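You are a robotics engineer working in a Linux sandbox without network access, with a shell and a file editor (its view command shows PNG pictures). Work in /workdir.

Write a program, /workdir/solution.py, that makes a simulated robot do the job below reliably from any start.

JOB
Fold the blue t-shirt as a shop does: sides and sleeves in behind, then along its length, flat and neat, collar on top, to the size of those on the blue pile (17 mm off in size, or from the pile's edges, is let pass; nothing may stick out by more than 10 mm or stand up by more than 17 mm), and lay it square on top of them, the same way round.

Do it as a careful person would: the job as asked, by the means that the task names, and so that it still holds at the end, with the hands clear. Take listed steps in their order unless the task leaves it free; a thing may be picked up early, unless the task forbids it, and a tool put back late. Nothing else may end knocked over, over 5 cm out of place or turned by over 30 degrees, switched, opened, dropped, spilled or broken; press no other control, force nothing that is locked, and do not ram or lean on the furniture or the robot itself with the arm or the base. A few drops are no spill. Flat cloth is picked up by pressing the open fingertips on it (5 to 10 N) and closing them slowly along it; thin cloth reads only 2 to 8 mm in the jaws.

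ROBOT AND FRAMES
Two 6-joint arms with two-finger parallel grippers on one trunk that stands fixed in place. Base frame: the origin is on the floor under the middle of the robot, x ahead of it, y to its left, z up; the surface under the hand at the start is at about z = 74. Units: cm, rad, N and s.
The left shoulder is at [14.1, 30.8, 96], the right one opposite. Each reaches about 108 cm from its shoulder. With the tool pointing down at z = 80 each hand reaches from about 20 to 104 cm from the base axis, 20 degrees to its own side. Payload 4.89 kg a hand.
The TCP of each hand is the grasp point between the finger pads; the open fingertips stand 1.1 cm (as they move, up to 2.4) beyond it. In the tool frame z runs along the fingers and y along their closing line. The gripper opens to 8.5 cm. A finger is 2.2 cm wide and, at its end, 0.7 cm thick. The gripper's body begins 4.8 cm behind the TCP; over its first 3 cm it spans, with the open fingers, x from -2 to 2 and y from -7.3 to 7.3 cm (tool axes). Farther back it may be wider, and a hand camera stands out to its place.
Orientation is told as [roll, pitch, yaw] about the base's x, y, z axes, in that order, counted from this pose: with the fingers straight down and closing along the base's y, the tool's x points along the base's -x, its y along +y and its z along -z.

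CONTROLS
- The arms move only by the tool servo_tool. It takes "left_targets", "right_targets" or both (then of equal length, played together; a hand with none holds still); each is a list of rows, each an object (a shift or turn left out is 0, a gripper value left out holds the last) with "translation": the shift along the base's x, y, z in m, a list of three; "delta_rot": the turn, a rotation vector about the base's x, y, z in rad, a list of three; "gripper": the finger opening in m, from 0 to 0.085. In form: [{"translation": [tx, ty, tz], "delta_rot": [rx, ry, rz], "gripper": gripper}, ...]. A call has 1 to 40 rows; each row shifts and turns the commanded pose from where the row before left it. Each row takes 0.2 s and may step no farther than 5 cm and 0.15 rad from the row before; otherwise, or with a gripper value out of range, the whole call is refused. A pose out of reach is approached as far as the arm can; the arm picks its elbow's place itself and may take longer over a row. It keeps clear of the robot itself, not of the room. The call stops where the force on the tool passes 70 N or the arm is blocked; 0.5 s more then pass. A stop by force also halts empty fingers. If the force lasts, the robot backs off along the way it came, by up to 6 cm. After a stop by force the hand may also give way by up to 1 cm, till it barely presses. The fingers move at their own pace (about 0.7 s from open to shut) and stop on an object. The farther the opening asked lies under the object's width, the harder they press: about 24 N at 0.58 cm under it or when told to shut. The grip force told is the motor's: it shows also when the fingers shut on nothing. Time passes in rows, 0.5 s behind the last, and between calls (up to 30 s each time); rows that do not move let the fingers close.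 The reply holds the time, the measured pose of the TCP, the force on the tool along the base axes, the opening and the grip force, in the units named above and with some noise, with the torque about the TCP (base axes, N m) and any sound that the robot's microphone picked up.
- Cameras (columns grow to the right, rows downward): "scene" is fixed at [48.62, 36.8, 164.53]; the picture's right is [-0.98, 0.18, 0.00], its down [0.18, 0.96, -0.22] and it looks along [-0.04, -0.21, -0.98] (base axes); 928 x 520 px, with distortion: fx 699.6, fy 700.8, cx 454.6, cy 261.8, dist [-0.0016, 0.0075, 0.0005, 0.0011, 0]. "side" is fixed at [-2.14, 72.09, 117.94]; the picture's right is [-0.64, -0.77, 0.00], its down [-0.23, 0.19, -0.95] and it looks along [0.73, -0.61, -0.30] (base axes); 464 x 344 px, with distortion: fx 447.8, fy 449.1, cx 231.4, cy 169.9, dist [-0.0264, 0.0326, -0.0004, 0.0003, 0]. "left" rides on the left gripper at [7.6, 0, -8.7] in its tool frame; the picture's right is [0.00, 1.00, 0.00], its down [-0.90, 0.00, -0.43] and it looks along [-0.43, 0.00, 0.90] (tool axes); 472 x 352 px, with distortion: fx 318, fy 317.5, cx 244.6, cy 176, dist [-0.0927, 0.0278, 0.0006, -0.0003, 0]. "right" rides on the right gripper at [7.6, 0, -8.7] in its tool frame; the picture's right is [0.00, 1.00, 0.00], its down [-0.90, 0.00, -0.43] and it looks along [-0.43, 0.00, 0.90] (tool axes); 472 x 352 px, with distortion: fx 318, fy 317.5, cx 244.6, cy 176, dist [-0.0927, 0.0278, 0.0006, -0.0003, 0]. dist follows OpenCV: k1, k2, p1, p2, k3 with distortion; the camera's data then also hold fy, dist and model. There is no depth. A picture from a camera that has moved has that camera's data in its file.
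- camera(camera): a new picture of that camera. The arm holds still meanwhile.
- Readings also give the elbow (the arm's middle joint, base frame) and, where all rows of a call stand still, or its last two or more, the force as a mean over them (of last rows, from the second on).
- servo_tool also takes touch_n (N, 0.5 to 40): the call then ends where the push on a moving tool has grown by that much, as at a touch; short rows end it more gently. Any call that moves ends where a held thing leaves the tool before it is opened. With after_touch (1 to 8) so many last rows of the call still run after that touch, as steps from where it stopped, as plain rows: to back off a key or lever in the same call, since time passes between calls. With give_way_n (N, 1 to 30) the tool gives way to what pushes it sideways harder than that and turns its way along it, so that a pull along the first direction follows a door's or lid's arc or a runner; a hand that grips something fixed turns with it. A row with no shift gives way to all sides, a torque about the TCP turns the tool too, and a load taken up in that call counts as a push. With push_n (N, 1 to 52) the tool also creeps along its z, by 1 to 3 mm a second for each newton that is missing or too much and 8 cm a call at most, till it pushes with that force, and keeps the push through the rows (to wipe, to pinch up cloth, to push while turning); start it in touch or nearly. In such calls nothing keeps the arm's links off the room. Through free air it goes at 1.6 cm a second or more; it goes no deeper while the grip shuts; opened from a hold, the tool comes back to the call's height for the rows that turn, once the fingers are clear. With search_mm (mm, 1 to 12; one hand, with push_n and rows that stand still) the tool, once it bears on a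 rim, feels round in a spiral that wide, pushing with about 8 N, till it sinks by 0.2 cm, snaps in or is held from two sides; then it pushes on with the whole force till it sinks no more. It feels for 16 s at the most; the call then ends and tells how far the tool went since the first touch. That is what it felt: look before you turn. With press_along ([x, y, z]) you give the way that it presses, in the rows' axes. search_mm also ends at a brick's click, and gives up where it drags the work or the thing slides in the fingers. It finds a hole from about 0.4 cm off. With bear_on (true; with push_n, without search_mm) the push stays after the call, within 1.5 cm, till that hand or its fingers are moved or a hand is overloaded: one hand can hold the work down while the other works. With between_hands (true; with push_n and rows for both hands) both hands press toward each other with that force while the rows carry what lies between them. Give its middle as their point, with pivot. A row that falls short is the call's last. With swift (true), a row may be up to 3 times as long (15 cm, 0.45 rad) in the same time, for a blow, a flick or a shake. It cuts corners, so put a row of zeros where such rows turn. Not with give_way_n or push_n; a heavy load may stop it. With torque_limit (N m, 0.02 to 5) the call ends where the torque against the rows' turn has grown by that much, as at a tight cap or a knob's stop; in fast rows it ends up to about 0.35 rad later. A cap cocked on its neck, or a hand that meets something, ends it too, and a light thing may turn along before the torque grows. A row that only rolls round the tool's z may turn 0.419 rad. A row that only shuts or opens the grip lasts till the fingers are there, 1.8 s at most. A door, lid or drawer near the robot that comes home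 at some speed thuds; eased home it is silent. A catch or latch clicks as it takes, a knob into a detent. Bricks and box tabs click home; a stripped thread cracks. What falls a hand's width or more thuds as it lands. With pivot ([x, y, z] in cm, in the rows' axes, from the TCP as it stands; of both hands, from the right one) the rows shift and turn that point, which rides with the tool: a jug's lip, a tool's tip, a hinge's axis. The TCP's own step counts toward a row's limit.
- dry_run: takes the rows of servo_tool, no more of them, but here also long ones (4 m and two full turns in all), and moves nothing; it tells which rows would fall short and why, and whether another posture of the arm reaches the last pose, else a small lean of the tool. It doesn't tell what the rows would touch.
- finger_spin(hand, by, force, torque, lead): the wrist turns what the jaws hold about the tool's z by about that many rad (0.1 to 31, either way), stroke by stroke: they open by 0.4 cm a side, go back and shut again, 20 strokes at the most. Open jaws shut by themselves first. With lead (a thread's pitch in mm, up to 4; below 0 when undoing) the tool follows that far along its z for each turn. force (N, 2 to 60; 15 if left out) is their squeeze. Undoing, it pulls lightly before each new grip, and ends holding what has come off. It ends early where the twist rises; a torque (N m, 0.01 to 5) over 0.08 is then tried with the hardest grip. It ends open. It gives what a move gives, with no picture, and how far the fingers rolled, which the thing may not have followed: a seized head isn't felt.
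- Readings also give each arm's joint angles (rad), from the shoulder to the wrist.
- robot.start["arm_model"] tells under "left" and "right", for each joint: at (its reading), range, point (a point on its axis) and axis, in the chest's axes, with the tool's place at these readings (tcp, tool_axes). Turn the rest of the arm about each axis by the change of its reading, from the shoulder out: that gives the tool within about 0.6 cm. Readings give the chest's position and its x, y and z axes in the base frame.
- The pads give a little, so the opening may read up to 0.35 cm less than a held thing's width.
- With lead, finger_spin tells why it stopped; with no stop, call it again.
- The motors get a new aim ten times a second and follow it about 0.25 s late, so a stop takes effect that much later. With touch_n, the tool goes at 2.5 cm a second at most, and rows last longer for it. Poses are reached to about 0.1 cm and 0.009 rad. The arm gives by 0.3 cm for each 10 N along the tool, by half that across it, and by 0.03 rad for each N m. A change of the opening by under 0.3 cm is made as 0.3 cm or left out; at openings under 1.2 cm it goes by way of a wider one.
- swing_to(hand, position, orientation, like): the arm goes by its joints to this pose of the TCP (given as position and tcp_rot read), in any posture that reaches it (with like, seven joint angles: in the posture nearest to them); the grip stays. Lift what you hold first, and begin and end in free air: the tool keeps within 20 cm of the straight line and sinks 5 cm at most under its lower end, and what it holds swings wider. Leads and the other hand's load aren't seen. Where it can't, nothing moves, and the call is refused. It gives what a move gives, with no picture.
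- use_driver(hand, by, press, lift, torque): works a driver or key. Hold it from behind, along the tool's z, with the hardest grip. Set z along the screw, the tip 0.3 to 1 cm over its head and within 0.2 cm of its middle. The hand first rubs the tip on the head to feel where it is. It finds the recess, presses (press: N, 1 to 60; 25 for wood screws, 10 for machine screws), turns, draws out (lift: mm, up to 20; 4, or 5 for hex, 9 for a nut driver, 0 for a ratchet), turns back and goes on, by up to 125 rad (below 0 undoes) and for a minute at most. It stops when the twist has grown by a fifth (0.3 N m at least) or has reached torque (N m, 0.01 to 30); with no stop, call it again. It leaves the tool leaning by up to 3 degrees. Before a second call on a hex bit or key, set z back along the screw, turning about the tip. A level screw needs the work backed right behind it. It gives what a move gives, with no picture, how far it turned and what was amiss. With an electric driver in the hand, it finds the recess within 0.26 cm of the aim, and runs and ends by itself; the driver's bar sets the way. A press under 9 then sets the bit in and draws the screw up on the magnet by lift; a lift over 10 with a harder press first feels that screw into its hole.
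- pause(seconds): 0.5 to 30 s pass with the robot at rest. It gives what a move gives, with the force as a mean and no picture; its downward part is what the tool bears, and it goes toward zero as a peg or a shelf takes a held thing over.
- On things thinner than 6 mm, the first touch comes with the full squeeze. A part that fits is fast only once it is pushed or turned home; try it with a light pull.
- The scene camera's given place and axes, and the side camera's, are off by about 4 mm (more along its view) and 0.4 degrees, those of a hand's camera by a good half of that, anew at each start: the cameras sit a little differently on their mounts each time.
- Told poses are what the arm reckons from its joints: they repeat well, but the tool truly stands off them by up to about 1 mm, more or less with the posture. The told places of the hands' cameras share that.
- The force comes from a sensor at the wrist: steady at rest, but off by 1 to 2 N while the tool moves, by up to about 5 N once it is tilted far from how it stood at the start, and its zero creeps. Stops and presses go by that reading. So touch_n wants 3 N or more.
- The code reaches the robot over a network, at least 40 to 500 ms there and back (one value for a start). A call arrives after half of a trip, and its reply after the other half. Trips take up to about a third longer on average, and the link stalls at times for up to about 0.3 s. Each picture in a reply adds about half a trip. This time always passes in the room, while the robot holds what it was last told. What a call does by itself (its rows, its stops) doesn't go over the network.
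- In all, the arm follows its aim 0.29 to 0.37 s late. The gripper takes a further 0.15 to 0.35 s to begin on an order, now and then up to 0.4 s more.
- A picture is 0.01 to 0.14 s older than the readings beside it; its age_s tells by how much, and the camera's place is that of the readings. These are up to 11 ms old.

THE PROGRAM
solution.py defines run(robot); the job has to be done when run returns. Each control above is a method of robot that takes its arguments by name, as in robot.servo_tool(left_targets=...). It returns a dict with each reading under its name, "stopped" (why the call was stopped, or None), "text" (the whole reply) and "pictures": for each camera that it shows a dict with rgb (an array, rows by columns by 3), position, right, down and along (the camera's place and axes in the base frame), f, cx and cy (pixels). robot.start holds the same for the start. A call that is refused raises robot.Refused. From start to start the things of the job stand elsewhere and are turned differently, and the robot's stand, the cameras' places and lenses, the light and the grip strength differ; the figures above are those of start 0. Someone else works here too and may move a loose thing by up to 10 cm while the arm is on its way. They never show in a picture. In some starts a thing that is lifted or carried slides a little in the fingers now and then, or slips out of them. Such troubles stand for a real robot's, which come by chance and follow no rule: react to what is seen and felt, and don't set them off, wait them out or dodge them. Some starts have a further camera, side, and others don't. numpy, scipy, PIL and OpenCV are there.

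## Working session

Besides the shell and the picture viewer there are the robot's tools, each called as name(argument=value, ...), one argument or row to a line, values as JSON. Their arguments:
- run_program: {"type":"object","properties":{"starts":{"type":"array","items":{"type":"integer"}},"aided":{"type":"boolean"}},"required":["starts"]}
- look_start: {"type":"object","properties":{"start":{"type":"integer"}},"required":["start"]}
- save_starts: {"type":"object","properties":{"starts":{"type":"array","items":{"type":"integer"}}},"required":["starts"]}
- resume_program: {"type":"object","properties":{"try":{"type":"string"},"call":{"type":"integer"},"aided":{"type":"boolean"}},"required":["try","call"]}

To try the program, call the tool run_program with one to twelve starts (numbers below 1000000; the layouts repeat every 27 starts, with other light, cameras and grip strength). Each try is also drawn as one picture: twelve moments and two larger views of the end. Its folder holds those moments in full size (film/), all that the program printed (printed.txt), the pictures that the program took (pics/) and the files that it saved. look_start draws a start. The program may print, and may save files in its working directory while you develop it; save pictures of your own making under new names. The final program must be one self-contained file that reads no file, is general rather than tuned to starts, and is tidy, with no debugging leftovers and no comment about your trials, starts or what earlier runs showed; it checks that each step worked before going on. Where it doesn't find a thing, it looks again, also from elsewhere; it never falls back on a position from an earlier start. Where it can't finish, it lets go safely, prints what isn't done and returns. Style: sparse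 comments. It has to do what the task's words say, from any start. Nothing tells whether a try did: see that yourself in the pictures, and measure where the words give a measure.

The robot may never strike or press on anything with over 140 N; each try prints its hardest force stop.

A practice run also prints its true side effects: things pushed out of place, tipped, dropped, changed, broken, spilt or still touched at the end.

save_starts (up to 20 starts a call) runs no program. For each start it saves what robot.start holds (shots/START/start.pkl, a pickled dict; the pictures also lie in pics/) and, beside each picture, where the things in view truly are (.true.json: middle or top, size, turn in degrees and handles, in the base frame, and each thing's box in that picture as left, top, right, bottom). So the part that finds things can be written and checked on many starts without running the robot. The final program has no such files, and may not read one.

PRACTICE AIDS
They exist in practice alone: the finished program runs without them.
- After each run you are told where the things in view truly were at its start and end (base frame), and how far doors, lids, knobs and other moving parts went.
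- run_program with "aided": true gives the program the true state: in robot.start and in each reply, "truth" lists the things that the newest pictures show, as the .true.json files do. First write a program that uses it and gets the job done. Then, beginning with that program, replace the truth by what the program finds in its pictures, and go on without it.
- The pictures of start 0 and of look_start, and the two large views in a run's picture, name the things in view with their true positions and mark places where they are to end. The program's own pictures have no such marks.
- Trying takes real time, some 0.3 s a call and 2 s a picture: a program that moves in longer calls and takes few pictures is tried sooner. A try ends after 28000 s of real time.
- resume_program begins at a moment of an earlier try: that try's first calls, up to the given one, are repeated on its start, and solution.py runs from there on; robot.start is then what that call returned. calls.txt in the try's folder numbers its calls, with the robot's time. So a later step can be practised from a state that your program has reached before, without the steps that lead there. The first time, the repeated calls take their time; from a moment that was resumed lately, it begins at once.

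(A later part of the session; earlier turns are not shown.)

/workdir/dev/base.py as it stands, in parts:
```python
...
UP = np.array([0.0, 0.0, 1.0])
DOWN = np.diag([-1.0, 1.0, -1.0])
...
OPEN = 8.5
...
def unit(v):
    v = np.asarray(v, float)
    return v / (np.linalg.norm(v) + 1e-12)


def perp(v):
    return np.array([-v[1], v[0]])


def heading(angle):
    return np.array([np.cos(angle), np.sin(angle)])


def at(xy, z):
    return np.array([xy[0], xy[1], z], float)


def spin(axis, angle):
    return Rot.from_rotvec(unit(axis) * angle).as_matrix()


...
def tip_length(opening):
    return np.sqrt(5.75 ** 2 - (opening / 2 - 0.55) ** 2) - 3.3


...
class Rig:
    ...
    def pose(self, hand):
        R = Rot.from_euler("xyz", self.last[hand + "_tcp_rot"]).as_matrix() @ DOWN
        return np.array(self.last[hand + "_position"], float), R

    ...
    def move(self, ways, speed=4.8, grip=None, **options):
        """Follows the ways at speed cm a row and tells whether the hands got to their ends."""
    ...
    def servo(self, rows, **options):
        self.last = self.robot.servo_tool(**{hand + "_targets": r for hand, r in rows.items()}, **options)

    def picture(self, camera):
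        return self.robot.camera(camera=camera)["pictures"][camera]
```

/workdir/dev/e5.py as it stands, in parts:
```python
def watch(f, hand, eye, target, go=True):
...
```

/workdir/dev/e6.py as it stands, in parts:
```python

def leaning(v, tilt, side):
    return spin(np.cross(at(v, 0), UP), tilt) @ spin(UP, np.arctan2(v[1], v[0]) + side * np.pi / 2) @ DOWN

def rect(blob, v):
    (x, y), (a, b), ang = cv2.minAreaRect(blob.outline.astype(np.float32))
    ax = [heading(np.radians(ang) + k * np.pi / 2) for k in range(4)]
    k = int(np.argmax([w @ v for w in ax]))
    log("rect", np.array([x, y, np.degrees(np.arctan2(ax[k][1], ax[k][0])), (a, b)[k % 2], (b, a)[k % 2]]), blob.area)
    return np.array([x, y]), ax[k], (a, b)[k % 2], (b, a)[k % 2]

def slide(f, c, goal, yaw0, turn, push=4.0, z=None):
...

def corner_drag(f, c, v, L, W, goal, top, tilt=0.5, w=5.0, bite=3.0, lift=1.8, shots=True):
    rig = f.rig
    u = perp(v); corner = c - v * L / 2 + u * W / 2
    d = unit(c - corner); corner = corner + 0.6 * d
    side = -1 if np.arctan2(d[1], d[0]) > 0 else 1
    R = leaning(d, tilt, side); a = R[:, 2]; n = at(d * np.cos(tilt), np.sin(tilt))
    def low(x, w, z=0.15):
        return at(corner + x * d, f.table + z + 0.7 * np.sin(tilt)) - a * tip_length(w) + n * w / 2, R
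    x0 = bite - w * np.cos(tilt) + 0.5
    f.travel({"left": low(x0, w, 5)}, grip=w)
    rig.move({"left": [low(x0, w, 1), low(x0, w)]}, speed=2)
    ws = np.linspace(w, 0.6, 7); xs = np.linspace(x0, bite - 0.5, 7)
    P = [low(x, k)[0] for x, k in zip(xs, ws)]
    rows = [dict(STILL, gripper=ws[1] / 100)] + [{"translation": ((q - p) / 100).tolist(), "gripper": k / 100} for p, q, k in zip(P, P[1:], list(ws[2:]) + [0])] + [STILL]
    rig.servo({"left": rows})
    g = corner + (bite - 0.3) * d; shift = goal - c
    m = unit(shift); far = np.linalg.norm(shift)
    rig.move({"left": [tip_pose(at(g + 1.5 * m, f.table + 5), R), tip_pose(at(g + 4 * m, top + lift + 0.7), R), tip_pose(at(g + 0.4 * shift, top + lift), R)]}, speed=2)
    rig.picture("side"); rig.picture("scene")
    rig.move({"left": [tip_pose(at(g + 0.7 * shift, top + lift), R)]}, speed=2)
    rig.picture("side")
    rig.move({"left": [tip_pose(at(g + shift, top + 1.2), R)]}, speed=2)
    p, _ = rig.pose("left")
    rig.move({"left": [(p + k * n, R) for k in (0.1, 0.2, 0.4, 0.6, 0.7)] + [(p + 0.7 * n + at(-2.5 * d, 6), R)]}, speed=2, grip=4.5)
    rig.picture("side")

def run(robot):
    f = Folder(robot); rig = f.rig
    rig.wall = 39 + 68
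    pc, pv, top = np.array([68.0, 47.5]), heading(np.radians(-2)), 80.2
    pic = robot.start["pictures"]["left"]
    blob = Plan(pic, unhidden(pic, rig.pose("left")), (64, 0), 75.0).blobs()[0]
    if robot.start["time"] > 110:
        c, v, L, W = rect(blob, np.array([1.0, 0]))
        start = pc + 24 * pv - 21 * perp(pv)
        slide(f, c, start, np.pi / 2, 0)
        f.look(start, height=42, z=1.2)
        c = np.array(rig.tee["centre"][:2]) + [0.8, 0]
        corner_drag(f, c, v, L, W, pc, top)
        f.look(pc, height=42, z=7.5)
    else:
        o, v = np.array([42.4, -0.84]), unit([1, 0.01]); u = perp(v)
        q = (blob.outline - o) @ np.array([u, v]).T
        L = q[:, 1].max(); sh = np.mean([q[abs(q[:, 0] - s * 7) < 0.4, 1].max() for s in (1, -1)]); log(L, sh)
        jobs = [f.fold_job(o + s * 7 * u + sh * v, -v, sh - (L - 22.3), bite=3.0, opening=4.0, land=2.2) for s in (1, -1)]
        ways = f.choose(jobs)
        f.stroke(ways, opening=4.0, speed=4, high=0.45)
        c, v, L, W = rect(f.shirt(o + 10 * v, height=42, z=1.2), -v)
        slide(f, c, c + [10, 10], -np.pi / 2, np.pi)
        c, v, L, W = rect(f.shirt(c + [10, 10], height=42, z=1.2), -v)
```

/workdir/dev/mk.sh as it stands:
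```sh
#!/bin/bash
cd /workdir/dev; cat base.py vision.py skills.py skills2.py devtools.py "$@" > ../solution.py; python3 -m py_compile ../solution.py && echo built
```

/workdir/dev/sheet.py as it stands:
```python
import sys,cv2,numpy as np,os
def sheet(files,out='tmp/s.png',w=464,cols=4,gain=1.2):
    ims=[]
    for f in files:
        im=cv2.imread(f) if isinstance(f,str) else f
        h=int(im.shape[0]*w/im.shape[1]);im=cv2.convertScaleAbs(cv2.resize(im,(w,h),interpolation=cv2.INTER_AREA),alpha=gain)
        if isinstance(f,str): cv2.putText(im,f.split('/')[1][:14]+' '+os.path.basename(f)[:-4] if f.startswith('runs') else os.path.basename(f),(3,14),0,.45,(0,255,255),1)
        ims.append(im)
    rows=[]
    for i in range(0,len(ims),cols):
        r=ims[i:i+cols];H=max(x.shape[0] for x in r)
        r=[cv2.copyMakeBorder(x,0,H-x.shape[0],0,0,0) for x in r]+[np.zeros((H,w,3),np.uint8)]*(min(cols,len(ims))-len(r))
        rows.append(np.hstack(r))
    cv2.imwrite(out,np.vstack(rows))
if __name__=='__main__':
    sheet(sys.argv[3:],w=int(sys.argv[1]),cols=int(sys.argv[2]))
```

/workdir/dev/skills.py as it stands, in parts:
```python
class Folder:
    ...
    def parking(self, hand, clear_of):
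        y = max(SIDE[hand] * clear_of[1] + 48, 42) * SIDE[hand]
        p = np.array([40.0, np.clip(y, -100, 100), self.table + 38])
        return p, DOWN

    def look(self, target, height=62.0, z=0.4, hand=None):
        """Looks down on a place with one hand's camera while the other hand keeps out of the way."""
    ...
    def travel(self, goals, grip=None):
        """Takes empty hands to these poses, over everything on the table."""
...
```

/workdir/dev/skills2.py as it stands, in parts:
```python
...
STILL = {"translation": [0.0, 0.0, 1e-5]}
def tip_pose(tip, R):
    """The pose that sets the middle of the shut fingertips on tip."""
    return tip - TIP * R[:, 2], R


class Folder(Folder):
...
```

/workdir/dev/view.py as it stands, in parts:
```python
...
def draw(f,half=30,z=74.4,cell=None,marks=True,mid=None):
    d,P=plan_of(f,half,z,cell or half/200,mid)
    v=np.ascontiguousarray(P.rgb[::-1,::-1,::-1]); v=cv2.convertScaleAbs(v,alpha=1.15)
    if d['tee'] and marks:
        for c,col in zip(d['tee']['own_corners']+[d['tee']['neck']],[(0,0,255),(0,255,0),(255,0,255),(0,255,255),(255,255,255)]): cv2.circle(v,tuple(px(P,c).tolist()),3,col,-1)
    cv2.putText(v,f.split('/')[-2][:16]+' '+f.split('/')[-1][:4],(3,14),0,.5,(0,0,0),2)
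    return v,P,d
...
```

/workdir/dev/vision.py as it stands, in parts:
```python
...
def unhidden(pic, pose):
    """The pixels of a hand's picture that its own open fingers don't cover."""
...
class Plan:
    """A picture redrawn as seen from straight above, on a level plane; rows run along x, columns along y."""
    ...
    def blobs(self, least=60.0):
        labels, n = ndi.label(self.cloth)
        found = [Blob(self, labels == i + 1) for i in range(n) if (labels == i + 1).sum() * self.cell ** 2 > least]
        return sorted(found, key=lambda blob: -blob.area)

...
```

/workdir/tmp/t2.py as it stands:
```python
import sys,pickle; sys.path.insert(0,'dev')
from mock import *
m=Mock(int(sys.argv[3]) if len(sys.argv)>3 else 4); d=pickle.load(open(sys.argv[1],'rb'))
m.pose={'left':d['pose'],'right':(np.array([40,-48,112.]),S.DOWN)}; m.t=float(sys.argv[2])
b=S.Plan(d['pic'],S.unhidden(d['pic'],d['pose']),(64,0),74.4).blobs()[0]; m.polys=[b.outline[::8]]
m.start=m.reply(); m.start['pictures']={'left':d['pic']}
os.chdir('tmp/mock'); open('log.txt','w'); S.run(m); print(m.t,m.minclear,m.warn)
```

View /workdir/tmp/s.png

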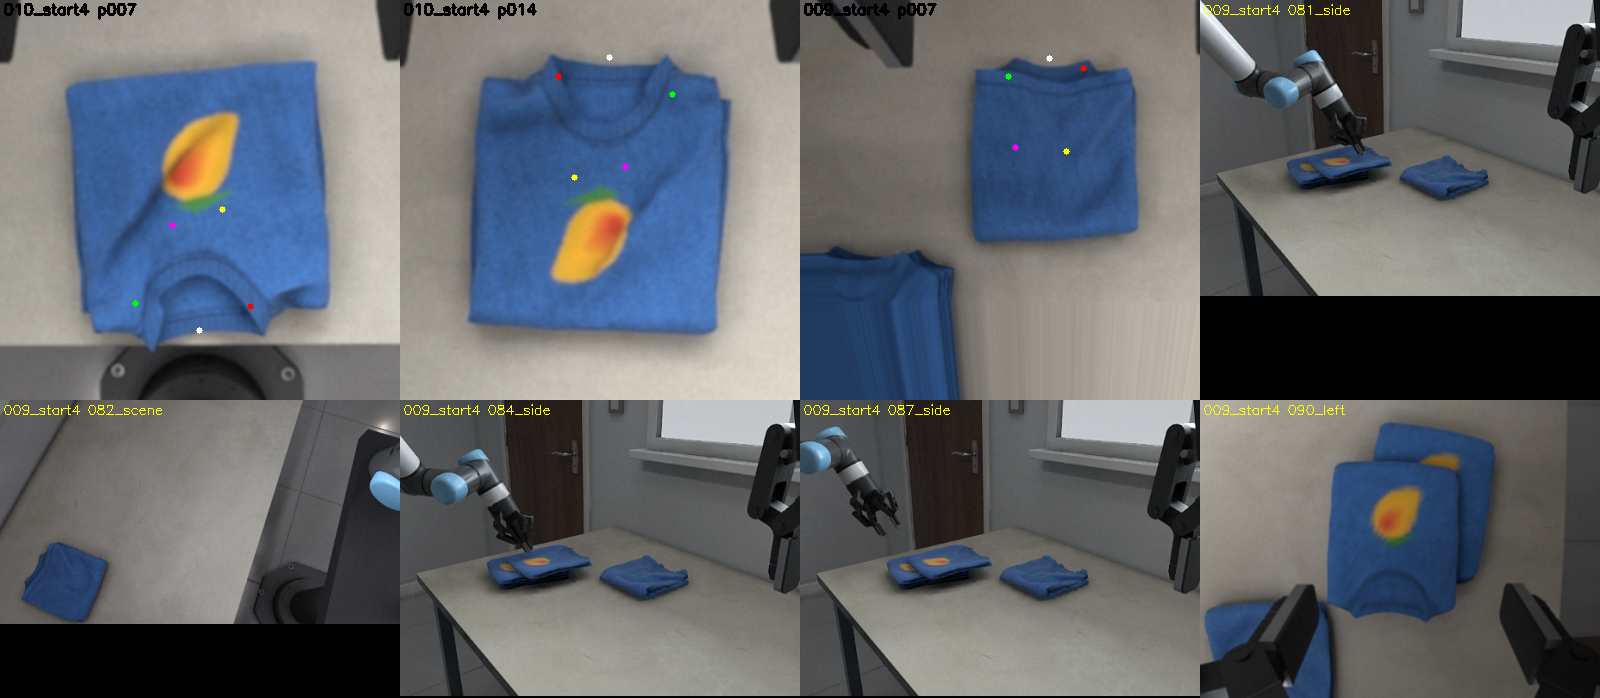

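```bash
cd /workdir
python3 - <<'E'
s=open('dev/e6.py').read()
head=s[:s.index('def corner_drag')]
w=open('dev/e5.py').read(); w=w[:w.index('def leaning')]
open('dev/x.py','w').write(w+head+'''
def corner_drag(f, c, v, L, W, goal, top, tilt=0.5, w=5.0, bite=3.0, lift=1.8, shots=("side",)):
    rig = f.rig
    u = perp(v); corner = c - v * L / 2 + u * W / 2
    d = unit(c - corner); corner = corner + 0.6 * d
    side = -1 if np.arctan2(d[1], d[0]) > 0 else 1
    R = leaning(d, tilt, side); a = R[:, 2]; n = at(d * np.cos(tilt), np.sin(tilt))
    def low(x, w, z=0.15):
        return at(corner + x * d, f.table + z + 0.7 * np.sin(tilt)) - a * tip_length(w) + n * w / 2, R
    x0 = bite - w * np.cos(tilt) + 0.5
    f.travel({"left": low(x0, w, 5)}, grip=w)
    rig.move({"left": [low(x0, w, 1), low(x0, w)]}, speed=2)
    ws = np.linspace(w, 0.6, 7); xs = np.linspace(x0, bite - 0.5, 7)
    P = [low(x, k)[0] for x, k in zip(xs, ws)]
    rows = [dict(STILL, gripper=ws[1] / 100)] + [{"translation": ((q - p) / 100).tolist(), "gripper": k / 100} for p, q, k in zip(P, P[1:], list(ws[2:]) + [0])] + [STILL]
    rig.servo({"left": rows})
    g = corner + (bite - 0.3) * d; shift = goal - c
    m = unit(shift); far = np.linalg.norm(shift)
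    def shoot():
        for cam in shots: rig.picture(cam)
    e = g + shift
    rig.move({"left": [tip_pose(at(g + 0.5 * m, f.table + 2), R), tip_pose(at(e - 33 * m, f.table + 2.5), R), tip_pose(at(e - 27 * m, top + lift + 0.5), R), tip_pose(at(e - 17 * m, top + lift), R)]}, speed=2.5)
    shoot()
    rig.move({"left": [tip_pose(at(e - 8 * m, top + lift), R)]}, speed=2)
    shoot()
    rig.move({"left": [tip_pose(at(e, top + 1.2), R)]}, speed=2)
    p, _ = rig.pose("left")
    rig.move({"left": [(p + k * n, R) for k in (0.1, 0.2, 0.4, 0.6, 0.7)] + [(p + 0.7 * n + at(-2.5 * d, 6), R)]}, speed=2, grip=4.5)
    shoot()
''')
open('dev/e7.py','w').write('''
def run(robot):
    f = Folder(robot); rig = f.rig
    rig.wall = 39 + 68
    pc, pv, top = np.array([68.0, 47.5]), heading(np.radians(-2)), 80.2
    pic = robot.start["pictures"]["left"]
    blob = Plan(pic, unhidden(pic, rig.pose("left")), (64, 0), 75.0).blobs()[0]
    c, v, L, W = rect(blob, np.array([1.0, 0]))
    watch(f, "right", [52, -22, 84], [57, 8, 76]); rig.picture("right")
    R = DOWN
    for k, s in enumerate((-3, 3)):
        q = c - (L / 2 - 2.2) * v + s * perp(v)
        f.travel({"left": (at(q, 81), R)}, grip=OPEN) if k == 0 else rig.move({"left": [(at(q, 81), R)]})
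        rig.move({"left": [(at(q, 76.5), R)]})
        rig.move({"left": [(at(q, 74.6), R)]}, speed=0.4, touch_n=10)
        rig.move({"left": [(at(q, 82), R)]})
    rig.picture("right")
    m = heading(np.radians(110)); turn = np.radians(110) - (np.arctan2(pv[1], pv[0]) + np.arctan2(W, -L))
    start = pc - 37 * m
    rig.move({"right": [f.parking("right", start)]})
    slide(f, c, start, 0, turn + np.arctan2(pv[1], pv[0]) - np.arctan2(v[1], v[0]))
    f.look(start, height=42, z=1.2)
    v2 = heading(np.arctan2(pv[1], pv[0]) + turn)
    watch(f, "right", [50, 0, 100], [70, 40, 78])
    corner_drag(f, start, v2, L, W, pc, top, shots=("side", "right"))
    f.look(pc, height=42, z=7.5)
    slide(f, pc, pc, turn, -turn, z=top)
    f.look(pc, height=42, z=7.5)
''')
E
dev/mk.sh x.py e7.py && python3 tmp/t2.py runs/010_start4/p014.pkl 137; cut -c1-110 tmp/mock/log.txt; tail -3 runs/010_start4/calls.txt
```

```text
built
196.7999999999982 11.046126768289325 []
[   0] rect [59.22, 8.68, -1.59, 21.84, 20.21] 411.44
[   0] top (-1, 0, 0)
[   0] #1 t=140.0 n=11  ('r', [56.84, -11.86, 81.3], 8.5, [0.0, 0.0, 0.0]) 
[   0] #2 pic right ([[65.3, 9.6, 74.1], [61.8, 15.3, 74.1], [59.6, 18.8, 74.5], [70.3, 3.0, 74.1]], [63.3, 21
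[   0] #3 t=142.2 n=7  ('l', [50.42, 5.92, 81.0], 8.5, [0.0, 0.0, 0.0]) 
[   0] #4 t=143.2 n=1  ('l', [50.42, 5.93, 76.5], 8.5, [0.0, 0.0, 0.0]) 
[   0] #5 t=144.0 n=5 {'touch_n': 10} ('l', [50.42, 5.92, 74.98], 8.5, [0.0, 0.0, 0.0]) 
[   0] #6 t=145.2 n=2  ('l', [50.42, 5.92, 82.0], 8.5, [0.0, 0.0, 0.0]) 
[   0] #7 t=146.4 n=2  ('l', [50.59, 11.93, 81.0], 8.5, [0.0, 0.0, 0.0]) 
[   0] #8 t=147.4 n=1  ('l', [50.59, 11.92, 76.5], 8.5, [0.0, 0.0, 0.0]) 
[   0] #9 t=148.2 n=5 {'touch_n': 10} ('l', [50.59, 11.92, 74.98], 8.5, [0.0, 0.0, 0.0]) 
[   0] #10 t=149.4 n=2  ('l', [50.58, 11.92, 82.0], 8.5, [0.0, 0.0, 0.0]) 
[   0] #11 pic right ([[65.3, 9.6, 74.1], [61.8, 15.3, 74.1], [59.6, 18.8, 74.5], [70.3, 3.0, 74.1]], [63.3, 2
[   0] #12 t=152.2 n=10  ('r', [40.0, -42.0, 112.0], 8.5, [0.0, 0.0, 0.0]) 
[   1] #13 t=154.2 n=6  ('l', [59.23, 8.68, 81.0], 8.5, [0.0, 0.0, 0.0]) 
[   1] #14 t=155.2 n=1  ('l', [59.22, 8.68, 76.8], 8.5, [0.0, 0.0, 0.0]) 
[   1] #15 t=156.2 n=6 {'touch_n': 3} ('l', [59.22, 8.68, 74.88], 8.5, [0.0, 0.0, 0.0]) 
[   1] #16 t=159.4 n=12 {'push_n': 4.0} ('l', [80.65, 12.73, 74.88], 8.5, [0.0, 0.0, 0.0]) 
[   1] #17 t=160.6 n=2  ('l', [80.65, 12.73, 81.88], 8.5, [0.0, 0.0, 0.0]) 
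[   1] #18 t=162.8 n=7  ('l', [79.17, 14.96, 106.13], 8.5, [0.0, 0.0, 0.0]) ('r', [40.0, -42.0, 112.0], 8.5, [
[   1] #19 pic left ([[65.3, 9.6, 74.1], [61.8, 15.3, 74.1], [59.6, 18.8, 74.5], [70.3, 3.0, 74.1]], [63.3, 21
[   1] top (1, 0, 0)
[   1] #20 t=167.6 n=20  ('r', [51.62, 10.02, 94.48], 8.5, [0.0, 0.0, 0.0]) 
[   1] #21 t=169.6 n=6  ('l', [75.87, 25.88, 82.39], 5.0, [0.0, 0.0, 0.0]) 
[   1] #22 t=171.2 n=4  ('l', [75.88, 25.87, 77.53], 5.0, [0.0, 0.0, 0.0]) 
[   1] #23 t=173.6 n=8  ('l', [76.32, 24.65, 76.77], 0.5, [0.0, 0.0, 0.0]) 
[   1] #24 t=176.8 n=12  ('l', [69.46, 43.49, 84.13], 0.5, [0.0, 0.0, 0.0]) 
[   1] #25 pic side ([[65.3, 9.6, 74.1], [61.8, 15.3, 74.1], [59.6, 18.8, 74.5], [70.3, 3.0, 74.1]], [63.3, 21
[   1] #26 pic right ([[65.3, 9.6, 74.1], [61.8, 15.3, 74.1], [59.6, 18.8, 74.5], [70.3, 3.0, 74.1]], [63.3, 2
[   1] #27 t=178.6 n=5  ('l', [66.38, 51.96, 84.12], 0.5, [0.0, 0.0, 0.0]) 
[   1] #28 pic side ([[65.3, 9.6, 74.1], [61.8, 15.3, 74.1], [59.6, 18.8, 74.5], [70.3, 3.0, 74.1]], [63.3, 21
[   1] #29 pic right ([[65.3, 9.6, 74.1], [61.8, 15.3, 74.1], [59.6, 18.8, 74.5], [70.3, 3.0, 74.1]], [63.3, 2
[   1] #30 t=180.4 n=5  ('l', [63.64, 59.47, 83.53], 0.5, [0.0, 0.0, 0.0]) 
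[   1] #31 t=183.0 n=9  ('l', [62.99, 61.24, 89.86], 4.5, [0.0, 0.0, 0.0]) 
[   1] #32 pic side ([[65.3, 9.6, 74.1], [61.8, 15.3, 74.1], [59.6, 18.8, 74.5], [70.3, 3.0, 74.1]], [63.3, 21
[   1] #33 pic right ([[65.3, 9.6, 74.1], [61.8, 15.3, 74.1], [59.6, 18.8, 74.5], [70.3, 3.0, 74.1]], [63.3, 2
[   1] #34 t=187.8 n=20  ('l', [72.2, 47.5, 105.24], 8.5, [0.0, 0.0, 0.0]) ('r', [40.0, -42.0, 112.0], 8.5, [0
[   1] #35 pic left ([[65.3, 9.6, 74.1], [61.8, 15.3, 74.1], [59.6, 18.8, 74.5], [70.3, 3.0, 74.1]], [63.3, 21
[   2] #36 t=189.4 n=4  ('l', [68.0, 47.5, 87.2], 8.5, [0.0, 0.0, 0.0]) 
[   2] #37 t=190.4 n=1  ('l', [68.0, 47.5, 83.0], 8.5, [0.0, 0.0, 0.0]) 
[   2] #38 t=192.4 n=6 {'touch_n': 3} ('l', [68.0, 47.5, 80.7], 8.5, [0.0, 0.0, 0.0]) 
[   2] #39 t=194.0 n=4 {'push_n': 4.0} ('l', [68.0, 47.5, 80.7], 8.5, [0.0, 0.0, 0.0]) 
[   2] #40 t=195.2 n=2  ('l', [68.0, 47.5, 87.7], 8.5, [0.0, 0.0, 0.0]) 
[   2] #41 t=196.8 n=4  ('l', [72.2, 47.5, 105.24], 8.5, [0.0, 0.0, 0.0]) ('r', [40.0, -42.0, 112.0], 8.5, [0.
[   2] #42 pic left ([[65.3, 9.6, 74.1], [61.8, 15.3, 74.1], [59.6, 18.8, 74.5], [70.3, 3.0, 74.1]], [63.3, 21
48 133.0 s servo_tool
49 136.6 s servo_tool
50 136.8 s camera
```

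resume_program(
  try="010_start4",
  call=50,
  aided=true,
)

```text
start 4: the program ran to its end; ended at 207 s after 42 calls; force stops 0; side effects: none; picture: runs/011_start4/film.png
truly, at the start (base frame, cm): blue t-shirt middle [63.6, 10.2, 76.6], its own corners (two of the hem, then the upper outer ends) [[65.3, 9.6, 74.1], [61.8, 15.3, 74.1], [59.6, 18.8, 74.5], [70.3, 3.0, 74.1]], the middle of its top edge [63.3, 21.7, 74.1], 24% lying open; folded blue t-shirt middle [68.2, 47.5, 79.2], turned -92.0 degrees; folded blue t-shirt middle [68.5, 46.8, 77.1], turned -91.0 degrees; folded blue t-shirt middle [69.1, 47.2, 75.0], turned -93.0 degrees
truly, at the end (base frame, cm): blue t-shirt middle [67.1, 46.9, 81.1], its own corners (two of the hem, then the upper outer ends) [[76.9, 44.5, 81.6], [71.7, 36.7, 78.6], [68.2, 42.9, 80.7], [69.0, 47.4, 80.7]], the middle of its top edge [76.8, 42.2, 81.0], 29% lying open; folded blue t-shirt middle [67.9, 48.2, 79.2], turned -91.0 degrees; folded blue t-shirt middle [68.5, 46.9, 77.1], turned -91.0 degrees
```

```bash
cd /workdir; cut -c1-200 runs/011_start4/log.txt;  python3 dev/sheet.py 400 4 $(ls runs/011_start4/pics/*.png | tail -11)
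```

```text
[ 273] rect [59.28, 8.69, -2.05, 21.81, 20.18] 411.36
[ 273] top (-1, 0, 0)
[ 277] #1 t=140.0 n=10  ('r', [56.93, -11.83, 81.28], 8.51, [-1.7, -3.4, 1.9])
[ 279] #2 pic right ([[68.6, 12.0, 74.7], [67.2, 2.9, 74.9], [61.4, 6.6, 74.5], [60.5, 10.7, 74.5]], [70.1, 7.9, 74.3], 0.29, 78.2)
[ 281] #3 t=142.7 n=7  ('l', [50.5, 5.95, 80.97], 8.51, [0.0, -0.4, 0.4])
[ 286] #4 t=143.8 n=1  ('l', [50.45, 6.06, 76.62], 8.51, [-0.3, -0.1, 0.8])
[ 304] #5 t=145.7 n=6 {'touch_n': 10} ('l', [50.54, 5.96, 75.74], 8.61, [0.2, -1.1, 4.7]) stopped in row 6 (left hand): the force on the tool changed by as much as was asked; the commanded pose now li
[ 314] #6 t=147.0 n=2  ('l', [50.38, 6.01, 81.81], 8.51, [-0.2, -0.5, 0.1])
[ 316] #7 t=148.3 n=2  ('l', [50.64, 12.05, 81.06], 8.51, [0.0, -0.8, -0.2])
[ 322] #8 t=149.4 n=1  ('l', [50.75, 12.01, 76.58], 8.51, [-0.7, -0.5, 0.9])
[ 350] #9 t=151.2 n=5 {'touch_n': 10} ('l', [50.74, 12.01, 75.87], 8.55, [0.4, -0.2, 3.3]) stopped in row 5 (left hand): the force on the tool changed by as much as was asked; the commanded pose now l
[ 366] #10 t=152.5 n=2  ('l', [50.64, 12.01, 81.82], 8.51, [-0.5, -0.3, 0.0])
[ 368] #11 pic right ([[68.6, 12.0, 74.8], [67.2, 2.9, 74.9], [61.4, 6.6, 74.5], [60.5, 10.7, 74.5]], [70.1, 7.9, 74.3], 0.29, 78.3)
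[ 372] #12 t=155.8 n=10  ('r', [40.02, -42.01, 111.95], 8.51, [0.3, -0.5, -0.3])
[ 374] #13 t=157.9 n=6  ('l', [59.26, 8.68, 81.05], 8.51, [0.1, -1.1, -0.1])
[ 379] #14 t=159.0 n=1  ('l', [59.29, 8.69, 76.74], 8.51, [-0.3, 0.0, 0.0])
[ 392] #15 t=160.6 n=6 {'touch_n': 3} ('l', [59.37, 8.67, 76.12], 8.51, [-0.7, 0.3, 2.0]) stopped in row 4 (left hand): the force on the tool changed by as much as was asked; the commanded pose now li
[ 430] #16 t=163.9 n=12 {'push_n': 4.0} ('l', [80.62, 12.76, 76.0], 8.51, [-1.8, -0.9, 4.3])
[ 451] #17 t=165.2 n=2  ('l', [80.57, 12.82, 82.85], 8.51, [-0.1, -0.1, -0.5])
[ 454] #18 t=167.4 n=6  ('l', [79.2, 14.97, 106.13], 8.51, [-0.3, 0.0, -0.4]) ('r', [40.0, -42.01, 111.98], 8.51, [0.4, -0.2, 0.0])
[ 457] #19 pic left ([[90.3, 12.0, 74.7], [85.2, 4.3, 74.9], [81.5, 10.1, 74.5], [82.3, 14.1, 74.5]], [89.9, 7.6, 74.4], 0.3, 78.2)
[ 457] top (1, 0, 0)
[ 467] #20 t=172.8 n=20  ('r', [51.56, 9.99, 94.6], 8.51, [-2.1, -2.1, 0.1])
[ 471] #21 t=175.0 n=6  ('l', [75.91, 25.89, 82.43], 5.02, [2.0, -0.9, 0.6])
[ 479] #22 t=176.7 n=4  ('l', [75.83, 25.77, 77.52], 5.02, [1.4, -1.1, 0.5])
[ 520] #23 t=179.6 n=8  ('l', [76.35, 24.68, 77.04], 0.56, [-0.1, 0.2, 5.9])
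[ 598] #24 t=182.9 n=12  ('l', [69.44, 43.36, 83.9], 0.56, [2.2, -2.5, 1.9])
[ 602] #25 pic side ([[82.6, 31.5, 74.7], [77.1, 24.1, 74.9], [73.6, 30.1, 74.5], [74.4, 34.3, 74.8]], [81.9, 27.5, 74.2], 0.26, 83.2)
[ 608] #26 pic right ([[82.6, 31.5, 74.7], [77.1, 24.1, 74.9], [73.6, 30.1, 74.5], [74.4, 34.3, 74.8]], [81.9, 27.5, 74.2], 0.26, 83.1)
[ 629] #27 t=185.6 n=5  ('l', [66.35, 51.94, 84.08], 0.56, [1.9, -2.3, 0.6])
[ 633] #28 pic side ([[79.1, 36.8, 79.3], [74.3, 32.5, 74.9], [70.8, 37.3, 77.8], [71.6, 39.8, 80.8]], [78.8, 35.2, 78.2], 0.25, 83.3)
[ 638] #29 pic right ([[79.1, 36.8, 79.3], [74.3, 32.5, 74.9], [70.8, 37.3, 77.8], [71.6, 39.9, 80.8]], [78.8, 35.2, 78.2], 0.25, 83.3)
[ 660] #30 t=188.0 n=4  ('l', [63.68, 59.43, 83.46], 0.56, [2.0, -1.4, 1.3])
[ 685] #31 t=190.8 n=9  ('l', [63.05, 61.27, 89.83], 4.49, [1.7, -1.2, 0.3])
[ 687] #32 pic side ([[76.9, 44.4, 81.5], [71.6, 36.7, 78.8], [68.1, 43.0, 80.7], [69.0, 47.4, 80.7]], [76.7, 41.9, 80.8], 0.3, 83.2)
[ 689] #33 pic right ([[76.9, 44.4, 81.5], [71.6, 36.7, 78.8], [68.1, 43.0, 80.7], [69.0, 47.4, 80.7]], [76.7, 41.9, 80.8], 0.3, 83.2)
[ 698] #34 t=196.3 n=20  ('l', [72.31, 47.44, 105.18], 8.48, [-0.3, 0.2, -0.1]) ('r', [39.99, -42.03, 111.95], 8.51, [0.1, -0.1, 0.2])
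[ 701] #35 pic left ([[76.9, 44.4, 81.5], [71.6, 36.7, 78.8], [68.1, 43.0, 80.7], [69.0, 47.4, 80.7]], [76.7, 41.9, 80.8], 0.3, 83.2)
[ 706] #36 t=198.6 n=4  ('l', [67.95, 47.48, 87.36], 8.48, [0.5, 0.1, 0.1])
[ 714] #37 t=199.7 n=1  ('l', [68.04, 47.58, 82.94], 8.48, [-0.2, -0.7, 0.1])
[ 733] #38 t=201.3 n=6 {'touch_n': 3} ('l', [68.03, 47.56, 82.33], 8.48, [0.0, -0.1, 3.2]) stopped in row 4 (left hand): the force on the tool changed by as much as was asked; the commanded pose now l
[ 753] #39 t=203.0 n=4 {'push_n': 4.0} ('l', [67.92, 47.47, 82.26], 8.48, [-0.8, -0.5, 2.9])
[ 766] #40 t=204.4 n=2  ('l', [67.99, 47.47, 89.16], 8.48, [-0.2, 0.1, 0.1])
[ 769] #41 t=206.2 n=4  ('l', [72.12, 47.49, 105.22], 8.48, [-0.7, -0.2, 0.0]) ('r', [39.99, -42.04, 112.05], 8.51, [-0.1, -0.7, -0.2])
[ 771] #42 pic left ([[76.9, 44.5, 81.6], [71.7, 36.7, 78.6], [68.2, 42.9, 80.7], [69.0, 47.4, 80.7]], [76.8, 42.2, 81.0], 0.29, 83.2)
```

View /workdir/tmp/s.png

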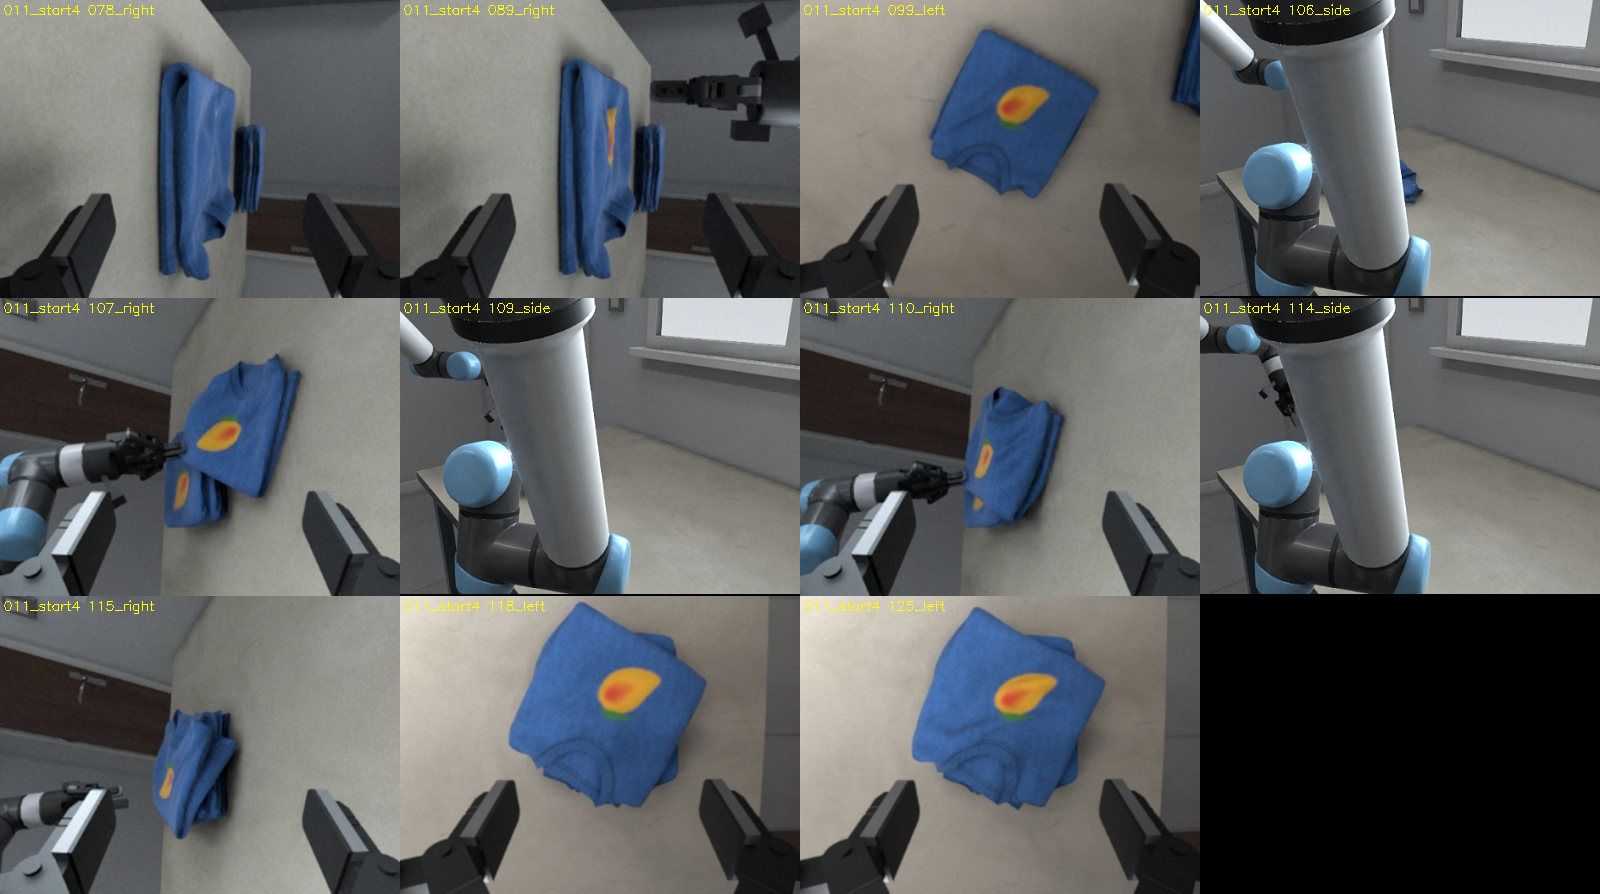

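```bash
cd /workdir
python3 - <<'E'
import sys; sys.path.insert(0,'dev')
from view import *
ims=[draw('runs/011_start4/p019.pkl',17,75.2,mid=(80,13))[0],draw('runs/011_start4/p035.pkl',17,81.4,mid=(68,47))[0]]
P=sorted(glob.glob('runs/011_start4/pics/*right.png'))
ims+=[cv2.rotate(cv2.imread(P[k])[:,100:380],cv2.ROTATE_90_COUNTERCLOCKWISE) for k in (-5,)]
ims+=[cv2.rotate(cv2.imread(P[k])[:,100:380],cv2.ROTATE_90_CLOCKWISE) for k in (-3,-2,-1)]
sheet(ims,w=540,cols=3,gain=1.25)
E
```

```text
(no output)
```

View /workdir/tmp/s.png

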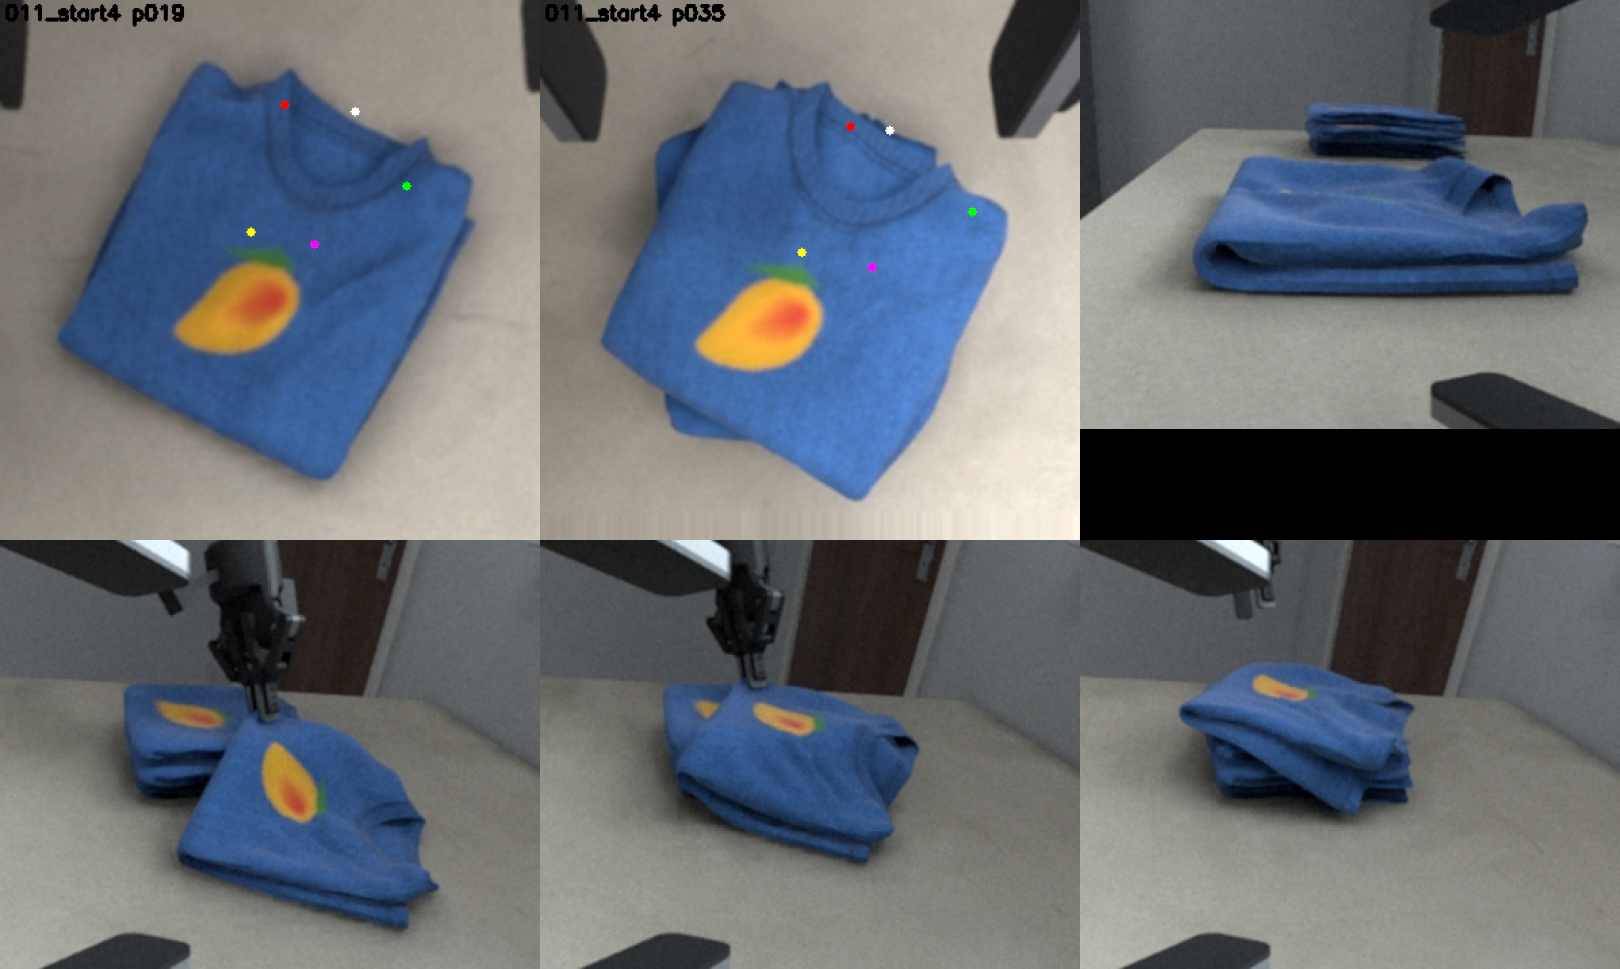

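```bash
cd /workdir && cat > dev/e8.py <<'E'

def slide2(f, c, path, off, yaw0, push=4.0):
    rig = f.rig; z = f.table
    R = spin(UP, yaw0) @ DOWN
    f.travel({"left": (at(c + off, z + 7), R)}, grip=OPEN)
    rig.move({"left": [(at(c + off, z + 2.8), R)]})
    rig.move({"left": [(at(c + off, z + 0.5), R)]}, speed=0.4, touch_n=3)
    h = rig.pose("left")[0][2]
    way = [(at(g, h) + spin(UP, t) @ at(off, 0), spin(UP, t) @ R) for g, t in path]
    rig.move({"left": way}, speed=3.0, push_n=push)
    p, S = rig.pose("left")
    rig.move({"left": [(p + 9 * UP, S)]})

def drag(f, corner, d, shift, top, tilt=0.35, w=5.0, bite=3.0, high=4.0, shots=("right",)):
    rig = f.rig
    side = -1 if np.arctan2(d[1], d[0]) > 0 else 1
    R = leaning(d, tilt, side); a = R[:, 2]; n = at(d * np.cos(tilt), np.sin(tilt))
    def low(x, w, z=0.15):
        return at(corner + x * d, f.table + z + 0.7 * np.sin(tilt)) - a * tip_length(w) + n * w / 2, R
    x0 = bite - w * np.cos(tilt) + 0.5
    f.travel({"left": low(x0, w, 5)}, grip=w)
    rig.move({"left": [low(x0, w, 1), low(x0, w, 0.3)]}, speed=2)
    ws = np.linspace(w, 0.6, 7); xs = np.linspace(x0, bite - 0.5, 7)
    P = [low(x, k, 0.3)[0] for x, k in zip(xs, ws)]
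    rows = [dict(STILL, gripper=ws[1] / 100)] + [{"translation": ((q - p) / 100).tolist(), "gripper": k / 100} for p, q, k in zip(P, P[1:], list(ws[2:]) + [0])] + [STILL]
    rig.servo({"left": rows})
    g = corner + (bite - 0.3) * d
    m = unit(shift); e = g + shift
    def shoot():
        for cam in shots: rig.picture(cam)
    rig.move({"left": [tip_pose(at(g + 1.5 * m, f.table + 4), R), tip_pose(at(g + 6 * m, top + high), R), tip_pose(at(g + 13 * m, top + high), R)]}, speed=2.5)
    shoot()
    rig.move({"left": [tip_pose(at(e - 8 * m, top + 3), R)]}, speed=2)
    shoot()
    rig.move({"left": [tip_pose(at(e, top + 1.5), R)]}, speed=2)
    p, _ = rig.pose("left")
    rig.move({"left": [(p + k * n, R) for k in (0.1, 0.2, 0.3, 0.4, 0.5)] + [(p + 0.5 * n + at(-2.0 * d, 6), R)]}, speed=2, grip=4.5)
    shoot()

MODE = "mid"
def run(robot):
    f = Folder(robot); rig = f.rig
    rig.wall = 39 + 68
    pc, pv, top = np.array([68.0, 47.5]), heading(np.radians(-2)), 80.2
    pic = robot.start["pictures"]["left"]
    blob = Plan(pic, unhidden(pic, rig.pose("left")), (64, 0), 75.0).blobs()[0]
    c, v, L, W = rect(blob, np.array([1.0, 0]))
    hold = -pv * L / 2 + (0 if MODE == "mid" else perp(pv) * (W / 2 - 0.5))
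    m = unit(hold)
    start = pc - (30 if MODE == "mid" else 37) * m
    slide2(f, c, [(np.array([start[0], 18.0]), 0), (start, 0)], -3 * v, 0)
    watch(f, "right", [72, 8, 100], [78, 42, 78])
    drag(f, start + hold * (1 if MODE == "mid" else 0.96), -m, pc - start, top, high=4 if MODE == "mid" else 3)
    f.look(pc, height=42, z=7.5)
E
dev/mk.sh x.py e8.py && python3 tmp/t2.py runs/010_start4/p014.pkl 137; cut -c1-110 tmp/mock/log.txt
```

```text
built
174.5999999999986 16.29885725830141 [(4, 13, -100.0, [('l', [95.0, 18.0, 75.0], [0.0, -0.0, -1.0])])]
[   0] rect [59.22, 8.68, -1.59, 21.84, 20.21] 411.44
[   0] #1 t=139.2 n=7  ('l', [56.22, 8.76, 81.0], 8.5, [0.0, 0.0, 0.0]) 
[   0] #2 t=140.2 n=1  ('l', [56.23, 8.77, 76.8], 8.5, [0.0, 0.0, 0.0]) 
[   0] #3 t=141.2 n=6 {'touch_n': 3} ('l', [56.22, 8.76, 74.88], 8.5, [0.0, 0.0, 0.0]) 
[   0] #4 t=146.8 n=24 {'push_n': 4.0} ('l', [94.98, 46.54, 74.88], 8.5, [0.0, 0.0, 0.0]) 
[   0] #5 t=148.0 n=2  ('l', [94.98, 46.54, 83.88], 8.5, [0.0, 0.0, 0.0]) 
[   1] top (1, 0, 0)
[   1] #6 t=153.0 n=21  ('r', [70.56, 17.62, 93.77], 8.5, [0.0, 0.0, 0.0]) 
[   1] #7 t=156.8 n=15  ('l', [87.5, 46.82, 82.08], 5.0, [0.0, 0.0, 0.0]) 
[   1] #8 t=158.4 n=4  ('l', [87.49, 46.82, 77.38], 5.0, [0.0, 0.0, 0.0]) 
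[   1] #9 t=160.8 n=8  ('l', [89.01, 46.76, 76.94], 0.5, [0.0, 0.0, 0.0]) 
[   1] #10 t=163.4 n=9  ('l', [75.94, 47.23, 86.48], 0.5, [0.0, 0.0, 0.0]) 
[   1] #11 pic right ([[65.3, 9.6, 74.1], [61.8, 15.3, 74.1], [59.6, 18.8, 74.5], [70.3, 3.0, 74.1]], [63.3, 2
[   1] #12 t=165.2 n=5  ('l', [66.95, 47.53, 85.47], 0.5, [0.0, 0.0, 0.0]) 
[   1] #13 pic right ([[65.3, 9.6, 74.1], [61.8, 15.3, 74.1], [59.6, 18.8, 74.5], [70.3, 3.0, 74.1]], [63.3, 2
[   1] #14 t=167.0 n=5  ('l', [58.96, 47.82, 83.97], 0.5, [0.0, 0.0, 0.0]) 
[   1] #15 t=169.6 n=9  ('l', [57.43, 47.87, 90.14], 4.5, [0.0, 0.0, 0.0]) 
[   1] #16 pic right ([[65.3, 9.6, 74.1], [61.8, 15.3, 74.1], [59.6, 18.8, 74.5], [70.3, 3.0, 74.1]], [63.3, 2
[   1] #17 t=174.6 n=21  ('l', [72.2, 47.5, 105.24], 8.5, [0.0, 0.0, 0.0]) ('r', [40.0, -42.0, 112.0], 8.5, [0
[   1] #18 pic left ([[65.3, 9.6, 74.1], [61.8, 15.3, 74.1], [59.6, 18.8, 74.5], [70.3, 3.0, 74.1]], [63.3, 21
```

```bash
cd /workdir && sed -i 's/\[(np.array(\[start\[0\], 18.0\]), 0), (start, 0)\], -3 \* v/[(np.array([start[0] - 4, 19.0]), 0), (np.array([start[0], 24.0]), 0), (start, 0)], -5 * v/' dev/e8.py && dev/mk.sh x.py e8.py && python3 tmp/t2.py runs/010_start4/p014.pkl 137
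```

```text
built
174.5999999999986 16.300060540834576 []
```

resume_program(
  try="010_start4",
  call=50,
  aided=true,
)

```text
start 4: the program ran to its end; ended at 179 s after 18 calls; force stops 0; side effects: none; picture: runs/012_start4/film.png
truly, at the start (base frame, cm): blue t-shirt middle [63.6, 10.2, 76.6], its own corners (two of the hem, then the upper outer ends) [[65.3, 9.6, 74.1], [61.8, 15.3, 74.1], [59.6, 18.8, 74.5], [70.3, 3.0, 74.1]], the middle of its top edge [63.3, 21.7, 74.1], 24% lying open; folded blue t-shirt middle [68.2, 47.5, 79.2], turned -92.0 degrees; folded blue t-shirt middle [68.5, 46.8, 77.1], turned -91.0 degrees; folded blue t-shirt middle [69.1, 47.2, 75.0], turned -93.0 degrees
truly, at the end (base frame, cm): blue t-shirt middle [69.1, 47.2, 81.3], its own corners (two of the hem, then the upper outer ends) [[79.0, 49.6, 79.4], [78.1, 41.4, 80.2], [71.4, 44.8, 80.7], [70.7, 48.8, 80.8]], the middle of its top edge [79.5, 45.6, 79.5], 28% lying open; folded blue t-shirt middle [66.2, 47.7, 79.2], turned -93.0 degrees; folded blue t-shirt middle [68.3, 46.8, 77.1], turned -91.0 degrees; folded blue t-shirt middle [68.9, 47.2, 75.0], turned -93.0 degrees
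```

```bash
cd /workdir && sed -i 's/^MODE = "mid"/MODE = "diag"/; s/(np.array(\[start\[0\] - 4, 19.0\]), 0), (np.array(\[start\[0\], 24.0\]), 0), (start, 0)/(start, 0)/; s/\[72, 8, 100\], \[78, 42, 78\]/[55, 5, 100], [76, 40, 78]/' dev/e8.py && dev/mk.sh x.py e8.py && python3 tmp/t2.py runs/010_start4/p014.pkl 137
```

```text
built
168.79999999999893 16.824590784342263 []
```

resume_program(
  try="010_start4",
  call=50,
  aided=true,
)

```text
start 4: the program ran to its end; ended at 174 s after 18 calls; force stops 0; side effects: none; picture: runs/013_start4/film.png
truly, at the start (base frame, cm): blue t-shirt middle [63.6, 10.2, 76.6], its own corners (two of the hem, then the upper outer ends) [[65.3, 9.6, 74.1], [61.8, 15.3, 74.1], [59.6, 18.8, 74.5], [70.3, 3.0, 74.1]], the middle of its top edge [63.3, 21.7, 74.1], 24% lying open; folded blue t-shirt middle [68.2, 47.5, 79.2], turned -92.0 degrees; folded blue t-shirt middle [68.5, 46.8, 77.1], turned -91.0 degrees; folded blue t-shirt middle [69.1, 47.2, 75.0], turned -93.0 degrees
truly, at the end (base frame, cm): blue t-shirt middle [67.4, 46.4, 81.2], its own corners (two of the hem, then the upper outer ends) [[77.8, 47.7, 81.4], [75.7, 38.2, 81.1], [70.0, 43.1, 80.7], [69.2, 47.6, 80.7]], the middle of its top edge [78.3, 45.3, 80.8], 29% lying open; folded blue t-shirt middle [67.7, 48.0, 79.2], turned -92.0 degrees; folded blue t-shirt middle [68.5, 46.8, 77.1], turned -91.0 degrees; folded blue t-shirt middle [69.1, 47.2, 75.0], turned -93.0 degrees
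```

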